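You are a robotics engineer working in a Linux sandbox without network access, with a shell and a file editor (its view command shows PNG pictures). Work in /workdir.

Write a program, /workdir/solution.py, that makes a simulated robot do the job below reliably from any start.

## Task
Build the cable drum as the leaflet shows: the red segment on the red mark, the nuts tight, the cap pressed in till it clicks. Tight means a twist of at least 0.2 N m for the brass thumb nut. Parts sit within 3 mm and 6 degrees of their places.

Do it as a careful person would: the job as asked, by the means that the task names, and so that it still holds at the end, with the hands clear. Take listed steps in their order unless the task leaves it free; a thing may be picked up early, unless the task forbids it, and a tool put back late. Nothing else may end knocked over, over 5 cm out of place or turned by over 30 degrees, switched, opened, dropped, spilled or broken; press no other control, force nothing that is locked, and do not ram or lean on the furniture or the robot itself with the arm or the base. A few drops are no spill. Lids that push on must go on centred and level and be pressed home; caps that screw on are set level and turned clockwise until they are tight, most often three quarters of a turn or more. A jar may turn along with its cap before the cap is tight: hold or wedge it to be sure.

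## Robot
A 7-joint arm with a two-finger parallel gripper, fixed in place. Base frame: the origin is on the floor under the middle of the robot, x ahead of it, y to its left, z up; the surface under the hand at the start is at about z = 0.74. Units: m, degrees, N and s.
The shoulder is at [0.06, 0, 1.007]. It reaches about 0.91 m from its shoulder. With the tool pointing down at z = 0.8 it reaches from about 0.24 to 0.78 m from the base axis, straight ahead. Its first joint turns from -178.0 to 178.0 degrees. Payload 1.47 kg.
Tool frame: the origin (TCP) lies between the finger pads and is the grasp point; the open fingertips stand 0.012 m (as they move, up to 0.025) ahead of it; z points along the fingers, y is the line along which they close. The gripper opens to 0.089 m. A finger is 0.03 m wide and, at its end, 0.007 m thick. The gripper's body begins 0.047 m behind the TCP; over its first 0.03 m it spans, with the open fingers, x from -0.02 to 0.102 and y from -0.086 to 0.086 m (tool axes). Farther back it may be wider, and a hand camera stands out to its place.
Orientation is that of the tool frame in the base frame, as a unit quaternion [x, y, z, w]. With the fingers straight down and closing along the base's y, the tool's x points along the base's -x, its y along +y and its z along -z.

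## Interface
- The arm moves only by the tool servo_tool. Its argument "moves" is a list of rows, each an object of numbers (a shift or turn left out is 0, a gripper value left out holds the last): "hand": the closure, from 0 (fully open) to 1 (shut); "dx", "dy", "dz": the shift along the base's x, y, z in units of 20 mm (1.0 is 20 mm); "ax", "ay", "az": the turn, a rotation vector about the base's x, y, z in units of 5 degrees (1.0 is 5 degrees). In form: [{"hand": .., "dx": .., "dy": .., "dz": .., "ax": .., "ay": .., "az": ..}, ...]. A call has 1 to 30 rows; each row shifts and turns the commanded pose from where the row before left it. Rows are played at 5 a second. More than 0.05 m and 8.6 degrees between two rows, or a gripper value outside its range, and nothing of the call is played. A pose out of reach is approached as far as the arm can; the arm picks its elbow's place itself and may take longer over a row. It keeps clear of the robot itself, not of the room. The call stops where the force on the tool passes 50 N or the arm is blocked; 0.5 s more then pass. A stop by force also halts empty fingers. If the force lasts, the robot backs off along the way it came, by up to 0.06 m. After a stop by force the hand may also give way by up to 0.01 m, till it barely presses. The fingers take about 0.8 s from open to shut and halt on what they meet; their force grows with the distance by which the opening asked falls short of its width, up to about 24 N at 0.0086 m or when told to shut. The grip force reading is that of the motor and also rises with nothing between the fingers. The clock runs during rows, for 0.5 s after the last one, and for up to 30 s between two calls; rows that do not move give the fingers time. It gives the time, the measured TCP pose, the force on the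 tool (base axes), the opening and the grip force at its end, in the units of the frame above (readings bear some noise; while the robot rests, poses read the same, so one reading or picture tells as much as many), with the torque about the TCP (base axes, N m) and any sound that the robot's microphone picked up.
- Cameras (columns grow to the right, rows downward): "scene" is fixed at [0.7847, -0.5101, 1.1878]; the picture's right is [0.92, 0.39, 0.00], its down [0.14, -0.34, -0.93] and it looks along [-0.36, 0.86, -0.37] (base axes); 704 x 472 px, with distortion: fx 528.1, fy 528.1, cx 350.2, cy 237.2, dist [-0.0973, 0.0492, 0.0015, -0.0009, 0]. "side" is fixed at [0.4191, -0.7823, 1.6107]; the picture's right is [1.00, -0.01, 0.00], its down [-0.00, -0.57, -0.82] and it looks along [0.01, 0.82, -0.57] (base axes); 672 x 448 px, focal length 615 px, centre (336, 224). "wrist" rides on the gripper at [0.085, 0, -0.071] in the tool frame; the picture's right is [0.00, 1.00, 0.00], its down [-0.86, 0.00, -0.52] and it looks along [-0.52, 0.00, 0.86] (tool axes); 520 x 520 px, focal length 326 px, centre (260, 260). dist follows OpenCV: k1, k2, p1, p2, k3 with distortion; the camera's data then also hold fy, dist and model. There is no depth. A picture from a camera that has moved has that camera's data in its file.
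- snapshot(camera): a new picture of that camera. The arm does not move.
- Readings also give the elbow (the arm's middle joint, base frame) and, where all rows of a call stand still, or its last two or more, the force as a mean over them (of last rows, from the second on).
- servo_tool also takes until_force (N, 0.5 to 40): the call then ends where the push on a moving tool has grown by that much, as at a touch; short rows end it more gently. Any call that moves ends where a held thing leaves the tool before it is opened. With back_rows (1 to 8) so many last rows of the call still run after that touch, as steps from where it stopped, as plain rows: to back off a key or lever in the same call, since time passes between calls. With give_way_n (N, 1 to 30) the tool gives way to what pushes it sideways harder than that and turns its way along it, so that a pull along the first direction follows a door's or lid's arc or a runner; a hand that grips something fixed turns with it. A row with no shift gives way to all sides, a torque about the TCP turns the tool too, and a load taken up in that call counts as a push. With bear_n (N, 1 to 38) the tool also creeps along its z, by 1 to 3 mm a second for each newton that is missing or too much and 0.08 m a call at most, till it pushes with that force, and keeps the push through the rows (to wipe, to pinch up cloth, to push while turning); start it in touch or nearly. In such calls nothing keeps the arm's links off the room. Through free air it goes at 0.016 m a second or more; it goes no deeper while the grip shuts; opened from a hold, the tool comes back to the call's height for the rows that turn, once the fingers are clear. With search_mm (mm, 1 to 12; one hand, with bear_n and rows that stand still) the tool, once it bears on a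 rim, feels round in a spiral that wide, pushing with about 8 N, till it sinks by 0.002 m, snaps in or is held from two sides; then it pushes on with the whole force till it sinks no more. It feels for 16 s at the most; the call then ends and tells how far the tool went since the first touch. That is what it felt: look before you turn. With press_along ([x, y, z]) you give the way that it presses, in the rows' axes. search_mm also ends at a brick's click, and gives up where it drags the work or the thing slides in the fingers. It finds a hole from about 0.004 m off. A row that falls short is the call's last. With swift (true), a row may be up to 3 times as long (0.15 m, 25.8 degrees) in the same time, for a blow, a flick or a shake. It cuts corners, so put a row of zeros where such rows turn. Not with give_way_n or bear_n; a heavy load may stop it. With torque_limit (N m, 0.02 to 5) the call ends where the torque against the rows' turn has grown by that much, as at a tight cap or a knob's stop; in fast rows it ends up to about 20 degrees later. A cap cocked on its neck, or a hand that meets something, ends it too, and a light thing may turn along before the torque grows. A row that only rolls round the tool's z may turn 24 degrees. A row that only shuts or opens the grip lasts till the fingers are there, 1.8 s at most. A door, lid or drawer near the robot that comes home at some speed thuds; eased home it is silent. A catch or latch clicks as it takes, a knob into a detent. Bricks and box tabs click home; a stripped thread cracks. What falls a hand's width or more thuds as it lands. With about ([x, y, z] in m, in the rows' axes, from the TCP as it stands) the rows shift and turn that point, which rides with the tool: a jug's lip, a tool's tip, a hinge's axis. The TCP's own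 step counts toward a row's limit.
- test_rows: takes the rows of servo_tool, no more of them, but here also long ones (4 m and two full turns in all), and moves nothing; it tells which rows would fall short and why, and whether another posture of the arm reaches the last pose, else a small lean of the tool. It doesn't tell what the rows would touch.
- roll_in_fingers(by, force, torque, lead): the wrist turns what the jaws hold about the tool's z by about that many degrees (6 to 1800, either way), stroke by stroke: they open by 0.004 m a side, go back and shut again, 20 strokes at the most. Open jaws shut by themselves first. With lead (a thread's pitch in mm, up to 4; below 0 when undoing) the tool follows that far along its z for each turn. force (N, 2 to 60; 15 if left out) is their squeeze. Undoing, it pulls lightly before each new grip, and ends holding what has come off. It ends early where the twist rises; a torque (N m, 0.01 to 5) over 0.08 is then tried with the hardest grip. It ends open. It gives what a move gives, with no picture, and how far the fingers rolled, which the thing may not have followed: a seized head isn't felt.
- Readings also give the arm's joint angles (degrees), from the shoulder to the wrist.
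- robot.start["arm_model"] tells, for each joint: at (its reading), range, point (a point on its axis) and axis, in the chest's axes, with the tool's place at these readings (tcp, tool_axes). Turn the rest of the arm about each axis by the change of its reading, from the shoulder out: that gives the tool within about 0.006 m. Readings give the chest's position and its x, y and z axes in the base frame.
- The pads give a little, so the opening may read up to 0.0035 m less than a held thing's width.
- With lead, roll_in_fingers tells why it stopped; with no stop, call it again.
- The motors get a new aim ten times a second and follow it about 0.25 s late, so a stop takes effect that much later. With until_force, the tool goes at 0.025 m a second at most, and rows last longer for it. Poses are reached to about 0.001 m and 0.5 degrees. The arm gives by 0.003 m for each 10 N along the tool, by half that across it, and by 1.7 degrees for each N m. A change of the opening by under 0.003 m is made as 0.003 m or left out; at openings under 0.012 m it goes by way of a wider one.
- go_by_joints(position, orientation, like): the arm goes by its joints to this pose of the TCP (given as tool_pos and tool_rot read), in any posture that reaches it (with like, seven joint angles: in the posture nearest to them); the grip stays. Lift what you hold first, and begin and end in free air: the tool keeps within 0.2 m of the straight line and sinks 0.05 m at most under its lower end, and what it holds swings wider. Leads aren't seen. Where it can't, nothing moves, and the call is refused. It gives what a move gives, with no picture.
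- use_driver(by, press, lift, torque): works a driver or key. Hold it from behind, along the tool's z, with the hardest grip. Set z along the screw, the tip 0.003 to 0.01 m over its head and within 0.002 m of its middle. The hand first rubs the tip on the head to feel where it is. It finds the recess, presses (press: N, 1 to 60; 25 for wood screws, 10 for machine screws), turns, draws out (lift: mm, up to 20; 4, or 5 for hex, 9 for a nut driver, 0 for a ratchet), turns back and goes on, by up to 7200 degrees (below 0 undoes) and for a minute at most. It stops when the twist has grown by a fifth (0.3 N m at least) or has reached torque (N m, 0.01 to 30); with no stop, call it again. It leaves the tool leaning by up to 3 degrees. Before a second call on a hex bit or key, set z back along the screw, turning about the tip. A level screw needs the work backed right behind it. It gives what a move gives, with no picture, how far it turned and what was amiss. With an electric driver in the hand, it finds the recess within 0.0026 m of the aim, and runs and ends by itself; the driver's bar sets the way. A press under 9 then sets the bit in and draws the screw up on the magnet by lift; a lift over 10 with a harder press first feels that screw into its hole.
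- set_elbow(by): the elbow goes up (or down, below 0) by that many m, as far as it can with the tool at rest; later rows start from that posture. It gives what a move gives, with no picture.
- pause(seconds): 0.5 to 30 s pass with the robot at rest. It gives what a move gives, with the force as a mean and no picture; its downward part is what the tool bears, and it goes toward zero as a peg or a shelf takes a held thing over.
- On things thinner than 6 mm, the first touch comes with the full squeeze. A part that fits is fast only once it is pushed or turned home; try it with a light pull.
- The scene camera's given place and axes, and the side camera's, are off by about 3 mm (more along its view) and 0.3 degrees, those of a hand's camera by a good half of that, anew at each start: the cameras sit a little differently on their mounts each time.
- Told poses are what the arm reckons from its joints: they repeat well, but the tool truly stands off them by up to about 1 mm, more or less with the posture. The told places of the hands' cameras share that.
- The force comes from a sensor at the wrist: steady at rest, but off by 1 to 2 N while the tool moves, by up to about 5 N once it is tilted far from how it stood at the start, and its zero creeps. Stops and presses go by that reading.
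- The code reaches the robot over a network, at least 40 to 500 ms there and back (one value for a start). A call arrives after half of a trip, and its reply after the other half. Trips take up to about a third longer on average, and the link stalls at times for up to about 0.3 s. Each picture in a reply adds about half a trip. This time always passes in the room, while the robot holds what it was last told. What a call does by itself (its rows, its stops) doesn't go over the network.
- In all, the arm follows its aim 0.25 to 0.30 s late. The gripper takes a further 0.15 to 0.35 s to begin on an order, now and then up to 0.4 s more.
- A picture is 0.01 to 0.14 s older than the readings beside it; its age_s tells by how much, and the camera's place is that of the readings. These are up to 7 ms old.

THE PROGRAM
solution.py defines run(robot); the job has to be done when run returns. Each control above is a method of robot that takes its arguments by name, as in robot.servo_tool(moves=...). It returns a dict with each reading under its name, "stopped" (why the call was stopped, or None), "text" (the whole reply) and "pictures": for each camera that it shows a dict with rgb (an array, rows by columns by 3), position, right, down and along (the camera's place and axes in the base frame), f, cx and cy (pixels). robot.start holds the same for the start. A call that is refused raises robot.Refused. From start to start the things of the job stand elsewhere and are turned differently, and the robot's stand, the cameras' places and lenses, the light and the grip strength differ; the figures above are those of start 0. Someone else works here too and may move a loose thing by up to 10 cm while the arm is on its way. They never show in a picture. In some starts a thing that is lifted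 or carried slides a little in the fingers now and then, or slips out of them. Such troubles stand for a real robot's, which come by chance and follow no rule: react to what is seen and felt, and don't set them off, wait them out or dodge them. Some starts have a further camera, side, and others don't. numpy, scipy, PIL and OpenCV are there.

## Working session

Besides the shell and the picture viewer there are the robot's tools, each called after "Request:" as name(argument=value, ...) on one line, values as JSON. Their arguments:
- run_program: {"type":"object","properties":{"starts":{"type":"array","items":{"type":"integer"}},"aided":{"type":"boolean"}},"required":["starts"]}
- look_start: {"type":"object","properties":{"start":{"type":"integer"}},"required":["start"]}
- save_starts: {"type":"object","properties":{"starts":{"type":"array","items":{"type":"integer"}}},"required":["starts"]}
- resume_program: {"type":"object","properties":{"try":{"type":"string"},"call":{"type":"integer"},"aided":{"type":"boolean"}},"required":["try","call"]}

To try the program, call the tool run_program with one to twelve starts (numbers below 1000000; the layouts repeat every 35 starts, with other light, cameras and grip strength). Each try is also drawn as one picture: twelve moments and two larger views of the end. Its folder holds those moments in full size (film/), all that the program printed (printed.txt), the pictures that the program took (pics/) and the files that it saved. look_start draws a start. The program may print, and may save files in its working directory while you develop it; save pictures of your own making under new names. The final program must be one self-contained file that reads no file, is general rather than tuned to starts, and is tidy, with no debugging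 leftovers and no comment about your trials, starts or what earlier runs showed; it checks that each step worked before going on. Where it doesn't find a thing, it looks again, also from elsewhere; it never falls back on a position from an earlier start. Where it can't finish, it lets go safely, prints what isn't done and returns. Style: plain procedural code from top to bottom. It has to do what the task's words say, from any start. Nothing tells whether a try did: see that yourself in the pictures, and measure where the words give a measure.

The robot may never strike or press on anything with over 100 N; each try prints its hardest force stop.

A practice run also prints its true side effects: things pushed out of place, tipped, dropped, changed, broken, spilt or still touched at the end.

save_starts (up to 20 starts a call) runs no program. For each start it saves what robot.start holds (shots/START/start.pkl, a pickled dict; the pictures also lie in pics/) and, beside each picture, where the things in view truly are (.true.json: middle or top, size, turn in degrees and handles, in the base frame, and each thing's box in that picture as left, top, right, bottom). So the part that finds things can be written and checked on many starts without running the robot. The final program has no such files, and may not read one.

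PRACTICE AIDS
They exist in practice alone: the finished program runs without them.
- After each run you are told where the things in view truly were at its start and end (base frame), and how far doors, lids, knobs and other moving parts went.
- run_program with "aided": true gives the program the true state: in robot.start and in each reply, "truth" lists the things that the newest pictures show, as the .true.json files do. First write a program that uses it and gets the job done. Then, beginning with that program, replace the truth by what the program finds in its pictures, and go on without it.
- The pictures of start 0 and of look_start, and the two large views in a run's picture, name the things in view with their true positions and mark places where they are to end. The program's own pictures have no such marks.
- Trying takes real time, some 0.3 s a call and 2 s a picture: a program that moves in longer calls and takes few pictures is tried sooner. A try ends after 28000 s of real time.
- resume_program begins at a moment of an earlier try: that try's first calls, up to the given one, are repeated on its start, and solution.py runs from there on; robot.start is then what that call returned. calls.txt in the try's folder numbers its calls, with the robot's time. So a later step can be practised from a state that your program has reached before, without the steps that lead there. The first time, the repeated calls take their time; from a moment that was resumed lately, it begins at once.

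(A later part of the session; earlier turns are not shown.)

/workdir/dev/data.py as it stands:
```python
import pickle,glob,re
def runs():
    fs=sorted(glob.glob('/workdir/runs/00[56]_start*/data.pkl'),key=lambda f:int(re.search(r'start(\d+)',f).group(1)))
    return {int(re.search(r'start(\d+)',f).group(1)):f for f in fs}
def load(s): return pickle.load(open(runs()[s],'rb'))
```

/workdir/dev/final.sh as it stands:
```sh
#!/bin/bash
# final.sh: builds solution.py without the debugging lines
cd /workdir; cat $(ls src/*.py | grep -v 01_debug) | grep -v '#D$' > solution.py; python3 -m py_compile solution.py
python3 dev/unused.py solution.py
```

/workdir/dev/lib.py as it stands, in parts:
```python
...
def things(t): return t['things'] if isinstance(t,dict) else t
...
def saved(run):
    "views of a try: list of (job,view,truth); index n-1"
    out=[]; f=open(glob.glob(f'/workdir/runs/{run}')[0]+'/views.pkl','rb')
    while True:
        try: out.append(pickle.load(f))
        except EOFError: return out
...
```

Request:
run_program(starts=[123,158,228,263,122,169], aided=true)

```text
start 123: the program ran to its end; ended at 1310 s after 590 calls; force stops 0; side effects: none; picture: runs/030_start123/film.png
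truly, at the start (base frame, m): red rim segment middle [0.355, 0.503, 0.765], turned -43.0 degrees; white rim segment middle [0.229, 0.664, 0.763], turned -39.0 degrees; white rim segment middle [0.411, 0.56, 0.765], turned -47.0 degrees; white rim segment middle [0.381, 0.708, 0.755], turned 143.0 degrees; white rim segment middle [0.298, 0.447, 0.765], turned -44.0 degrees; white rim segment middle [0.198, 0.6, 0.765], turned 133.0 degrees; top drum cheek middle [0.687, 0.206, 0.771], turned -45.0 degrees; spacer sleeve middle [0.243, 0.439, 0.766], turned 12.0 degrees; spacer sleeve middle [0.2, 0.48, 0.766], turned -168.0 degrees; spacer sleeve middle [0.315, 0.308, 0.748], turned -43.0 degrees; anchor pin middle [0.646, 0.052, 0.776], turned -45.0 degrees; brass thumb nut middle [0.424, 0.223, 0.752], turned -35.0 degrees; brass thumb nut middle [0.277, 0.39, 0.761], turned 176.0 degrees; brass thumb nut middle [0.382, 0.304, 0.761], turned 20.0 degrees; shaft cap middle [0.566, 0.142, 0.763], turned -34.0 degrees
truly, at the end (base frame, m): red rim segment middle [0.452, 0.331, 0.799], turned -45.0 degrees; white rim segment middle [0.583, 0.366, 0.799], turned 75.0 degrees; white rim segment middle [0.563, 0.442, 0.799], turned 135.0 degrees; white rim segment middle [0.431, 0.407, 0.799], turned 75.0 degrees; white rim segment middle [0.527, 0.311, 0.799], turned 15.0 degrees; white rim segment middle [0.487, 0.462, 0.799], turned -165.0 degrees; top drum cheek middle [0.507, 0.386, 0.822], turned -45.0 degrees; spacer sleeve middle [0.455, 0.373, 0.8], turned 44.0 degrees; spacer sleeve middle [0.521, 0.438, 0.8], turned -92.0 degrees; spacer sleeve middle [0.545, 0.348, 0.8], turned 135.0 degrees; anchor pin middle [0.448, 0.327, 0.811], turned -43.0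 degrees; brass thumb nut middle [0.521, 0.438, 0.824], turned 73.0 degrees; brass thumb nut middle [0.545, 0.348, 0.824], turned 168.0 degrees; brass thumb nut middle [0.455, 0.372, 0.824], turned 11.0 degrees; shaft cap middle [0.507, 0.386, 0.844], turned -33.0 degrees; drum hub middle [0.507, 0.386, 0.798], turned -45.0 degrees
The spacer sleeve slipped out of the fingers and is searched for.
The nut is tight at 0.24 N m.
The nut is tight at 0.27 N m.
The brass thumb nut slipped out of the fingers and is searched for.
The nut is tight at 0.30 N m.
The anchor pin slipped out of the fingers and is searched for.
The drum is built.

start 158: the program ran to its end; ended at 1163 s after 521 calls; force stops 0; side effects: none; picture: runs/030_start158/film.png
truly, at the start (base frame, m): red rim segment middle [0.355, 0.503, 0.765], turned -43.0 degrees; white rim segment middle [0.229, 0.664, 0.763], turned -39.0 degrees; white rim segment middle [0.411, 0.56, 0.765], turned -47.0 degrees; white rim segment middle [0.381, 0.708, 0.755], turned 143.0 degrees; white rim segment middle [0.298, 0.447, 0.765], turned -44.0 degrees; white rim segment middle [0.198, 0.6, 0.765], turned 133.0 degrees; top drum cheek middle [0.687, 0.206, 0.771], turned -45.0 degrees; spacer sleeve middle [0.243, 0.439, 0.766], turned 12.0 degrees; spacer sleeve middle [0.2, 0.48, 0.766], turned -168.0 degrees; spacer sleeve middle [0.315, 0.308, 0.748], turned -43.0 degrees; anchor pin middle [0.646, 0.052, 0.776], turned -45.0 degrees; brass thumb nut middle [0.424, 0.223, 0.752], turned -35.0 degrees; brass thumb nut middle [0.277, 0.39, 0.761], turned 176.0 degrees; brass thumb nut middle [0.382, 0.304, 0.761], turned 20.0 degrees; shaft cap middle [0.566, 0.142, 0.763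], turned -34.0 degrees
truly, at the end (base frame, m): red rim segment middle [0.452, 0.332, 0.799], turned -45.0 degrees; white rim segment middle [0.487, 0.463, 0.799], turned -166.0 degrees; white rim segment middle [0.563, 0.442, 0.799], turned 135.0 degrees; white rim segment middle [0.432, 0.407, 0.799], turned 75.0 degrees; white rim segment middle [0.528, 0.311, 0.799], turned 15.0 degrees; white rim segment middle [0.583, 0.367, 0.799], turned 75.0 degrees; top drum cheek middle [0.508, 0.387, 0.822], turned -45.0 degrees; spacer sleeve middle [0.546, 0.348, 0.8], turned -32.0 degrees; spacer sleeve middle [0.522, 0.439, 0.8], turned -93.0 degrees; spacer sleeve middle [0.455, 0.373, 0.8], turned -45.0 degrees; anchor pin middle [0.449, 0.329, 0.811], turned -45.0 degrees; brass thumb nut middle [0.522, 0.439, 0.824], turned 76.0 degrees; brass thumb nut middle [0.455, 0.373, 0.824], turned 167.0 degrees; brass thumb nut middle [0.546, 0.349, 0.824], turned 13.0 degrees; shaft cap middle [0.508, 0.387, 0.844], turned -34.0 degrees; drum hub middle [0.508, 0.387, 0.798], turned -45.0 degrees
The nut is tight at 0.26 N m.
The nut is tight at 0.25 N m.
The nut is tight at 0.30 N m.
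The drum is built.

start 228: the program ran to its end; ended at 1325 s after 589 calls; force stops 0; side effects: none; picture: runs/030_start228/film.png
truly, at the start (base frame, m): red rim segment middle [0.355, 0.503, 0.765], turned -43.0 degrees; white rim segment middle [0.229, 0.664, 0.763], turned -39.0 degrees; white rim segment middle [0.411, 0.56, 0.765], turned -47.0 degrees; white rim segment middle [0.381, 0.708, 0.755], turned 143.0 degrees; white rim segment middle [0.298, 0.447, 0.765], turned -44.0 degrees; white rim segment middle [0.198, 0.6, 0.765], turned 133.0 degrees; top drum cheek middle [0.687, 0.206, 0.771], turned -45.0 degrees; spacer sleeve middle [0.243, 0.439, 0.766], turned 12.0 degrees; spacer sleeve middle [0.2, 0.48, 0.766], turned -168.0 degrees; spacer sleeve middle [0.315, 0.308, 0.748], turned -43.0 degrees; anchor pin middle [0.646, 0.052, 0.776], turned -45.0 degrees; brass thumb nut middle [0.424, 0.223, 0.752], turned -35.0 degrees; brass thumb nut middle [0.277, 0.39, 0.761], turned 176.0 degrees; brass thumb nut middle [0.382, 0.304, 0.761], turned 20.0 degrees; shaft cap middle [0.566, 0.142, 0.763], turned -34.0 degrees
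truly, at the end (base frame, m): red rim segment middle [0.451, 0.331, 0.799], turned -46.0 degrees; white rim segment middle [0.432, 0.407, 0.799], turned -105.0 degrees; white rim segment middle [0.563, 0.442, 0.799], turned 135.0 degrees; white rim segment middle [0.527, 0.31, 0.799], turned -165.0 degrees; white rim segment middle [0.487, 0.462, 0.799], turned -165.0 degrees; white rim segment middle [0.582, 0.366, 0.799], turned 75.0 degrees; top drum cheek middle [0.506, 0.386, 0.822], turned -45.0 degrees; spacer sleeve middle [0.545, 0.348, 0.8], turned -32.0 degrees; spacer sleeve middle [0.521, 0.439, 0.8], turned -93.0 degrees; spacer sleeve middle [0.455, 0.373, 0.8], turned -78.0 degrees; anchor pin middle [0.448, 0.328, 0.811], turned -45.0 degrees; brass thumb nut middle [0.521, 0.438, 0.824], turned 60.0 degrees; brass thumb nut middle [0.455, 0.373, 0.824], turned 165.0 degrees; brass thumb nut middle [0.545, 0.348, 0.824], turned 13.0 degrees; shaft cap middle [0.507, 0.386, 0.844], turned -34.0 degrees; drum hub middle [0.507, 0.386, 0.798], turned -45.0 degrees
The red rim segment slipped out of the fingers and is searched for.
The white rim segment slipped out of the fingers and is searched for.
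The nut is tight at 0.27 N m.
The nut is tight at 0.24 N m.
The nut is tight at 0.25 N m.
The drum is built.

start 263: the program ran to its end; ended at 1091 s after 530 calls; force stops 0; side effects: none; picture: runs/030_start263/film.png
truly, at the start (base frame, m): red rim segment middle [0.355, 0.503, 0.765], turned -43.0 degrees; white rim segment middle [0.229, 0.664, 0.763], turned -39.0 degrees; white rim segment middle [0.411, 0.56, 0.765], turned -47.0 degrees; white rim segment middle [0.381, 0.708, 0.755], turned 143.0 degrees; white rim segment middle [0.298, 0.447, 0.765], turned -44.0 degrees; white rim segment middle [0.198, 0.6, 0.765], turned 133.0 degrees; top drum cheek middle [0.687, 0.206, 0.771], turned -45.0 degrees; spacer sleeve middle [0.243, 0.439, 0.766], turned 12.0 degrees; spacer sleeve middle [0.2, 0.48, 0.766], turned -168.0 degrees; spacer sleeve middle [0.315, 0.308, 0.748], turned -43.0 degrees; anchor pin middle [0.646, 0.052, 0.776], turned -45.0 degrees; brass thumb nut middle [0.424, 0.223, 0.752], turned -35.0 degrees; brass thumb nut middle [0.277, 0.39, 0.761], turned 176.0 degrees; brass thumb nut middle [0.382, 0.304, 0.761], turned 20.0 degrees; shaft cap middle [0.566, 0.142, 0.763], turned -34.0 degrees; drum hub middle [0.507, 0.387, 0.798], turned -45.0 degrees
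truly, at the end (base frame, m): red rim segment middle [0.452, 0.331, 0.799], turned -45.0 degrees; white rim segment middle [0.583, 0.366, 0.799], turned 75.0 degrees; white rim segment middle [0.563, 0.442, 0.799], turned 135.0 degrees; white rim segment middle [0.432, 0.407, 0.799], turned 75.0 degrees; white rim segment middle [0.527, 0.311, 0.799], turned 15.0 degrees; white rim segment middle [0.487, 0.462, 0.799], turned -165.0 degrees; top drum cheek middle [0.507, 0.386, 0.822], turned -45.0 degrees; spacer sleeve middle [0.546, 0.348, 0.8], turned -48.0 degrees; spacer sleeve middle [0.521, 0.439, 0.8], turned -92.0 degrees; spacer sleeve middle [0.455, 0.373, 0.8], turned -74.0 degrees; anchor pin middle [0.449, 0.328, 0.811], turned -15.0 degrees; brass thumb nut middle [0.521, 0.438, 0.824], turned 58.0 degrees; brass thumb nut middle [0.545, 0.348, 0.824], turned 168.0 degrees; brass thumb nut middle [0.455, 0.372, 0.824], turned 10.0 degrees; shaft cap middle [0.507, 0.386, 0.844], turned -3.0 degrees; drum hub middle [0.507, 0.386, 0.798], turned -45.0 degrees
The nut is tight at 0.25 N m.
The nut is tight at 0.26 N m.
The nut is tight at 0.33 N m.
The drum is built.

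start 122: the program ran to its end; ended at 1084 s after 537 calls; force stops 0; side effects: none; picture: runs/030_start122/film.png
truly, at the start (base frame, m): red rim segment middle [0.446, 0.481, 0.765], turned -28.0 degrees; white rim segment middle [0.302, 0.614, 0.752], turned 36.0 degrees; white rim segment middle [0.518, 0.524, 0.765], turned -47.0 degrees; white rim segment middle [0.454, 0.69, 0.752], turned -39.0 degrees; white rim segment middle [0.404, 0.411, 0.765], turned -44.0 degrees; white rim segment middle [0.341, 0.401, 0.765], turned 145.0 degrees; top drum cheek middle [0.793, 0.171, 0.771], turned -45.0 degrees; spacer sleeve middle [0.262, 0.525, 0.766], turned 109.0 degrees; spacer sleeve middle [0.432, 0.269, 0.748], turned -42.0 degrees; spacer sleeve middle [0.518, 0.251, 0.766], turned -45.0 degrees; anchor pin middle [0.709, 0.061, 0.774], turned 104.0 degrees; brass thumb nut middle [0.561, 0.208, 0.761], turned -45.0 degrees; brass thumb nut middle [0.562, 0.123, 0.748], turned -151.0 degrees; brass thumb nut middle [0.646, 0.123, 0.761], turned -45.0 degrees; shaft cap middle [0.677, 0.095, 0.763], turned 137.0 degrees; drum parts board middle [0.592, 0.33, 0.76], turned -45.0 degrees
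truly, at the end (base frame, m): red rim segment middle [0.558, 0.296, 0.799], turned -45.0 degrees; white rim segment middle [0.633, 0.275, 0.799], turned 15.0 degrees; white rim segment middle [0.669, 0.406, 0.799], turned 135.0 degrees; white rim segment middle [0.538, 0.372, 0.799], turned -105.0 degrees; white rim segment middle [0.689, 0.33, 0.799], turned 75.0 degrees; white rim segment middle [0.593, 0.427, 0.799], turned -165.0 degrees; top drum cheek middle [0.614, 0.351, 0.822], turned -45.0 degrees; spacer sleeve middle [0.652, 0.313, 0.8], turned -87.0 degrees; spacer sleeve middle [0.561, 0.337, 0.8], turned -120.0 degrees; anchor pin middle [0.555, 0.293, 0.811], turned 103.0 degrees; brass thumb nut middle [0.651, 0.313, 0.824], turned -52.0 degrees; brass thumb nut middle [0.627, 0.403, 0.824], turned 146.0 degrees; brass thumb nut middle [0.561, 0.337, 0.824], turned -25.0 degrees; shaft cap middle [0.613, 0.351, 0.844], turned 153.0 degrees; drum hub middle [0.613, 0.351, 0.798], turned -45.0 degrees; drum parts board middle [0.592, 0.33, 0.76], turned -45.0 degrees
The nut is tight at 0.33 N m.
The nut is tight at 0.27 N m.
The nut is tight at 0.28 N m.
The drum is built.

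start 169: the program ran to its end; ended at 1088 s after 490 calls; force stops 0; side effects: none; picture: runs/030_start169/film.png
truly, at the start (base frame, m): red rim segment middle [0.39, 0.468, 0.765], turned -43.0 degrees; white rim segment middle [0.3, 0.558, 0.765], turned -48.0 degrees; white rim segment middle [0.447, 0.524, 0.765], turned -47.0 degrees; white rim segment middle [0.427, 0.64, 0.758], turned -45.0 degrees; white rim segment middle [0.334, 0.411, 0.765], turned -44.0 degrees; white rim segment middle [0.243, 0.502, 0.765], turned -46.0 degrees; top drum cheek middle [0.723, 0.171, 0.771], turned -45.0 degrees; spacer sleeve middle [0.296, 0.381, 0.766], turned 55.0 degrees; spacer sleeve middle [0.25, 0.551, 0.766], turned 133.0 degrees; spacer sleeve middle [0.361, 0.269, 0.748], turned 135.0 degrees; anchor pin middle [0.682, 0.017, 0.776], turned -45.0 degrees; brass thumb nut middle [0.441, 0.237, 0.761], turned -64.0 degrees; brass thumb nut middle [0.534, 0.143, 0.761], turned 167.0 degrees; brass thumb nut middle [0.572, 0.102, 0.761], turned 52.0 degrees; shaft cap middle [0.658, 0.05, 0.763], turned 133.0 degrees; drum parts board middle [0.521, 0.33, 0.76], turned -45.0 degrees
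truly, at the end (base frame, m): red rim segment middle [0.487, 0.296, 0.799], turned -45.0 degrees; white rim segment middle [0.619, 0.331, 0.799], turned 75.0 degrees; white rim segment middle [0.598, 0.407, 0.799], turned 135.0 degrees; white rim segment middle [0.467, 0.372, 0.799], turned -105.0 degrees; white rim segment middle [0.522, 0.427, 0.799], turned -166.0 degrees; white rim segment middle [0.563, 0.276, 0.799], turned 15.0 degrees; top drum cheek middle [0.543, 0.352, 0.822], turned -45.0 degrees; spacer sleeve middle [0.49, 0.338, 0.8], turned 88.0 degrees; spacer sleeve middle [0.581, 0.313, 0.8], turned 103.0 degrees; spacer sleeve middle [0.557, 0.404, 0.8], turned -106.0 degrees; anchor pin middle [0.485, 0.293, 0.811], turned -15.0 degrees; brass thumb nut middle [0.491, 0.338, 0.824], turned -73.0 degrees; brass thumb nut middle [0.557, 0.404, 0.824], turned 175.0 degrees; brass thumb nut middle [0.581, 0.313, 0.824], turned 44.0 degrees; shaft cap middle [0.543, 0.352, 0.844], turned 148.0 degrees; drum hub middle [0.543, 0.352, 0.798], turned -45.0 degrees
The nut is tight at 0.28 N m.
The nut is tight at 0.25 N m.
The nut is tight at 0.25 N m.
The drum is built.
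```

```bash
cd /workdir; rm -rf src_030; cp -r src src_030; cat > /tmp/t.py <<'E'
exec(open('/workdir/dev/lib.py').read())
for run,name,count in (('030_start122','spacer sleeve',3),('029_start124','white rim segment',5)):
    S=saved(run)
    for n in range(len(S),0,-1):
        T=[t for t in things(S[n-1][2]) if t['name']==name]
        if len(T)==count:
            print(run,'view',n,'of',len(S),[(t['centre'],t['tilt']) for t in T],'built so far',sum(p['built'] for p in S[n-1][1]['parts'])); break
E
python3 /tmp/t.py; N=9 python3 dev/r.py 030 | grep -v "nut\|sleeve.*plan" | cut -c1-170
```

```text
030_start122 view 108 of 108 [([0.628, 0.403, 0.8], 0), ([0.652, 0.313, 0.8], 0), ([0.561, 0.337, 0.8], 0)] built so far 14
029_start124 view 109 of 109 [([0.653, 0.295, 0.799], 0), ([0.634, 0.371, 0.799], 0), ([0.598, 0.24, 0.799], 0), ([0.558, 0.392, 0.799], 0), ([0.502, 0.337, 0.799], 0)] built so far 14
 t 1083
5:white 249 plan None
5:white 249 aside plan (14.37, 'w24 t38 c12.7 g48 tip[ 0. 0. -18.]', '[-300.0 1.0 12.0] tilt 0 yaw 65')
5:white 249 aside plan (15.91, 'w24 t38 c12.7 g48 tip[ 0. 0. -18.]', '[-204.0 -71.0 20.2] tilt 30 yaw 165')
5:white 266 slid 39 0.47 [2.7 -1.3 -3.5 | -1.9 -0.1 2.2] TRUTH [0.1 -0.2 5.5] tilt 15 vs 0
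5:white 268 grip 40 0.44 [-0.1 0.1 -0.2 | -0.0 -0.0 0.1] TRUTH [-0.7 -0.6 5.6] tilt 13 vs 0
5:white 268 slid 40 0.72 [-0.4 -1.5 4.9 | -0.9 11.8 3.4] 
5:white 284 inspect white [42, 43] 0.68 [-402.1 -32.8 -1.1] tilt 0 yaw -99 moved [0.4 0.3 -0.2] 
7:sleeve 387 lowered [-0.0 -0.4 -1.3 | 0.3 -0.1 -0.0] [-1.1, -0.4, 2.8]
... 18 more
== 123 The spacer sleeve slipped out of the fingers and is searched for.
6:white 377 plan None
6:white 377 aside plan (14.95, 'w24 t0 c9.8 g18 tip[-18. 0. 0.]', '[-264.0 -47.0 16.3] tilt 40 yaw 105')
6:white 421 inspect white [58, 59] 0.72 [-262.5 -47.7 13.2] tilt 1 yaw 110 moved [1.1 -1.4 -5.9] 
8:sleeve 514 call 229 F [-0.4, 0.4, 0.1] {'stopped': 'row 6: the held thing left the tool'}
8:sleeve 514 DROPPED [-229.6 -114.6 74.4] tilt 170 yaw 45
8:sleeve 528 found sleeve 0.63 [-223.5 -129.5 12.0] tilt 0 yaw 45 
8:sleeve 536 inspect sleeve [73, 74] 0.45 [-79.8 -191.5 -5.0] tilt 90 yaw 180 moved [-0.4 0.3 0.0] 
... 14 more
 t 1161
6:white 393 plan None
6:white 393 aside plan (15.4, 'w24 t0 c9.8 g18 tip[-18. 0. 0.]', '[-264.0 -47.0 16.3] tilt 40 yaw 105')
6:white 413 grip 57 0.24 [-0.1 -0.2 0.0 | -0.0 -0.0 -0.0] TRUTH [0.4 -0.9 7.5] tilt 146 vs 40
6:white 413 slid 57 0.48 [3.1 -0.4 3.7 | -0.0 0.5 -0.4] TRUTH [-2.7 -0.5 3.7] tilt 146 vs 40
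6:white 432 inspect white [59, 60] 0.76 [-261.8 -49.2 13.2] tilt 1 yaw 113 moved [-0.9 -3.4 -4.1] 
 t 1086
6:white 313 plan None
6:white 313 aside plan (13.28, 'w24 t15 c11.6 g25 tip[-32. 0. 0.]', '[-240.0 -59.0 12.0] tilt 0 yaw 165')
6:white 313 aside plan (16.0, 'w24 t25 c11.1 g27 tip[-32. 0. 0.]', '[-240.0 -59.0 23.2] tilt 30 yaw 125')
6:white 334 grip 44 0.19 [0.4 1.0 0.2 | -0.0 -0.0 0.0] TRUTH [-2.5 -2.7 10.8] tilt 18 vs 0
6:white 334 slid 44 0.45 [-3.0 0.5 10.8 | -0.0 -0.2 1.1] TRUTH [0.5 -3.2 0.1] tilt 18 vs 0
6:white 336 slid 45 0.59 [-0.4 0.6 2.1 | -0.0 -3.6 1.5] TRUTH [1.9 -3.9 -1.9] tilt 18 vs 4
6:white 338 grip 46 0.6 [-0.4 -0.3 -0.2 | 0.0 0.1 0.0] TRUTH [1.6 -4.0 -1.9] tilt 18 vs 0
6:white 354 inspect white [47, 48] 0.77 [-241.2 -60.1 13.3] tilt 0 yaw 165 moved [-1.7 -0.5 -1.6] 
9:sleeve 521 lowered [-0.0 0.0 -1.2 | 0.2 0.2 0.0] [0.1, -0.5, 2.9]
== 228 The red rim segment slipped out of the fingers and is searched for.
The white rim segment  t 1323
1:red 178 call 69 F [0.0, 0.3, 0.1] {'stopped': 'row 7: the held thing left the tool', 'heard': 'thud'}
1:red 178 travel failed True [53.4 -94.1 -29.1 | -0.2 0.3 -1.2] [27.5, 20.3, 26.3, 108.3, -10.4, 53.6, -77.5] [ 40. 16. 0. 117. 1. 47. -95.]
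1:red 178 carry failed False
1:red 178 DROPPED [-103.7 -53.5 125.8] tilt 180 yaw -179
1:red 190 found red 0.72 [-155.1 -40.8 12.0] tilt 0 yaw -178 
1:red 200 inspect red [32, 33] 0.71 [-154.7 -40.8 12.1] tilt 0 yaw -178 moved [0.3 -0.3 0.1] 
3:white 304 call 127 F [-0.1, 0.3, -0.3] {'stopped': 'row 8: the held thing left the tool', 'heard': 'thud'}
3:white 304 travel failed True [324.1 -256.2 -54.3 | -2.3 14.5 100.4] [71.0, 46.4, 4.8, 59.2, -8.3, 79.3, 102.1] [ 36. 45. 0. 70. -5. 70. -37.]
3:white 304 carry failed False
... 20 more
 t 1089
6:white 352 plan None
6:white 352 aside plan (15.23, 'w24 t0 c9.8 g18 tip[-18. 0. 0.]', '[-264.0 -47.0 16.3] tilt 40 yaw 105')
6:white 372 grip 57 0.17 [0.1 -0.1 0.3 | 0.0 0.1 -0.0] TRUTH [-1.1 -0.7 3.9] tilt 158 vs 40
6:white 385 inspect white [58, 59] 0.78 [-263.8 -47.9 13.5] tilt 1 yaw 108 moved [-0.8 -0.6 -6.0] 
6:white 402 slid 61 0.74 [1.8 0.2 2.0 | -0.1 -0.0 1.1] 
7:sleeve 449 lowered [0.1 0.3 -1.2 | -0.2 -0.1 0.5] [-1.4, -1.6, 4.0]
9:sleeve 545 lowered [0.0 0.6 -2.5 | -0.1 0.1 -0.1] [-1.5, -0.4, 1.1]
... 1 more
```

```bash
cd /workdir && dev/final.sh; wc -l solution.py; awk 'length>130{print FILENAME": "FNR": "length}' solution.py; grep -n "log(\|LOG\|truth\|open(\|pickle\|#D" solution.py; cp solution.py final_031.py.txt; md5sum solution.py
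```

```text
unused top []
UNDEFINED in line {'step'}
UNDEFINED in round_model {'bore'}
1934 lines; longest [128, 128, 129, 129, 130] over 140: 0 over 120: 60
no docstring: ['turn_vector', 'about', 'pose', 'inverse', 'apply', 'shifted', 'unit', 'angle_between', 'polar', 'disc', 'box', 'placed', 'tool_pose', 'set_hand', 'posture_has_drifted', 'has_dropped', 'camera_pose', 'take_view', 'forget', 'all_missing', 'the_cheek']
1933 solution.py
636:    levels = stress_colour(np.log(cv2.GaussianBlur(image, (0, 0), 0.9) + 20))
643:            "chroma": np.log(smooth[..., ::2] + 4) - np.log(smooth[..., 1:2] + 4), "focal": picture["f"], "centre": centre,
712cb34f531d9eac0c3581cfc43dc31a  solution.py
```

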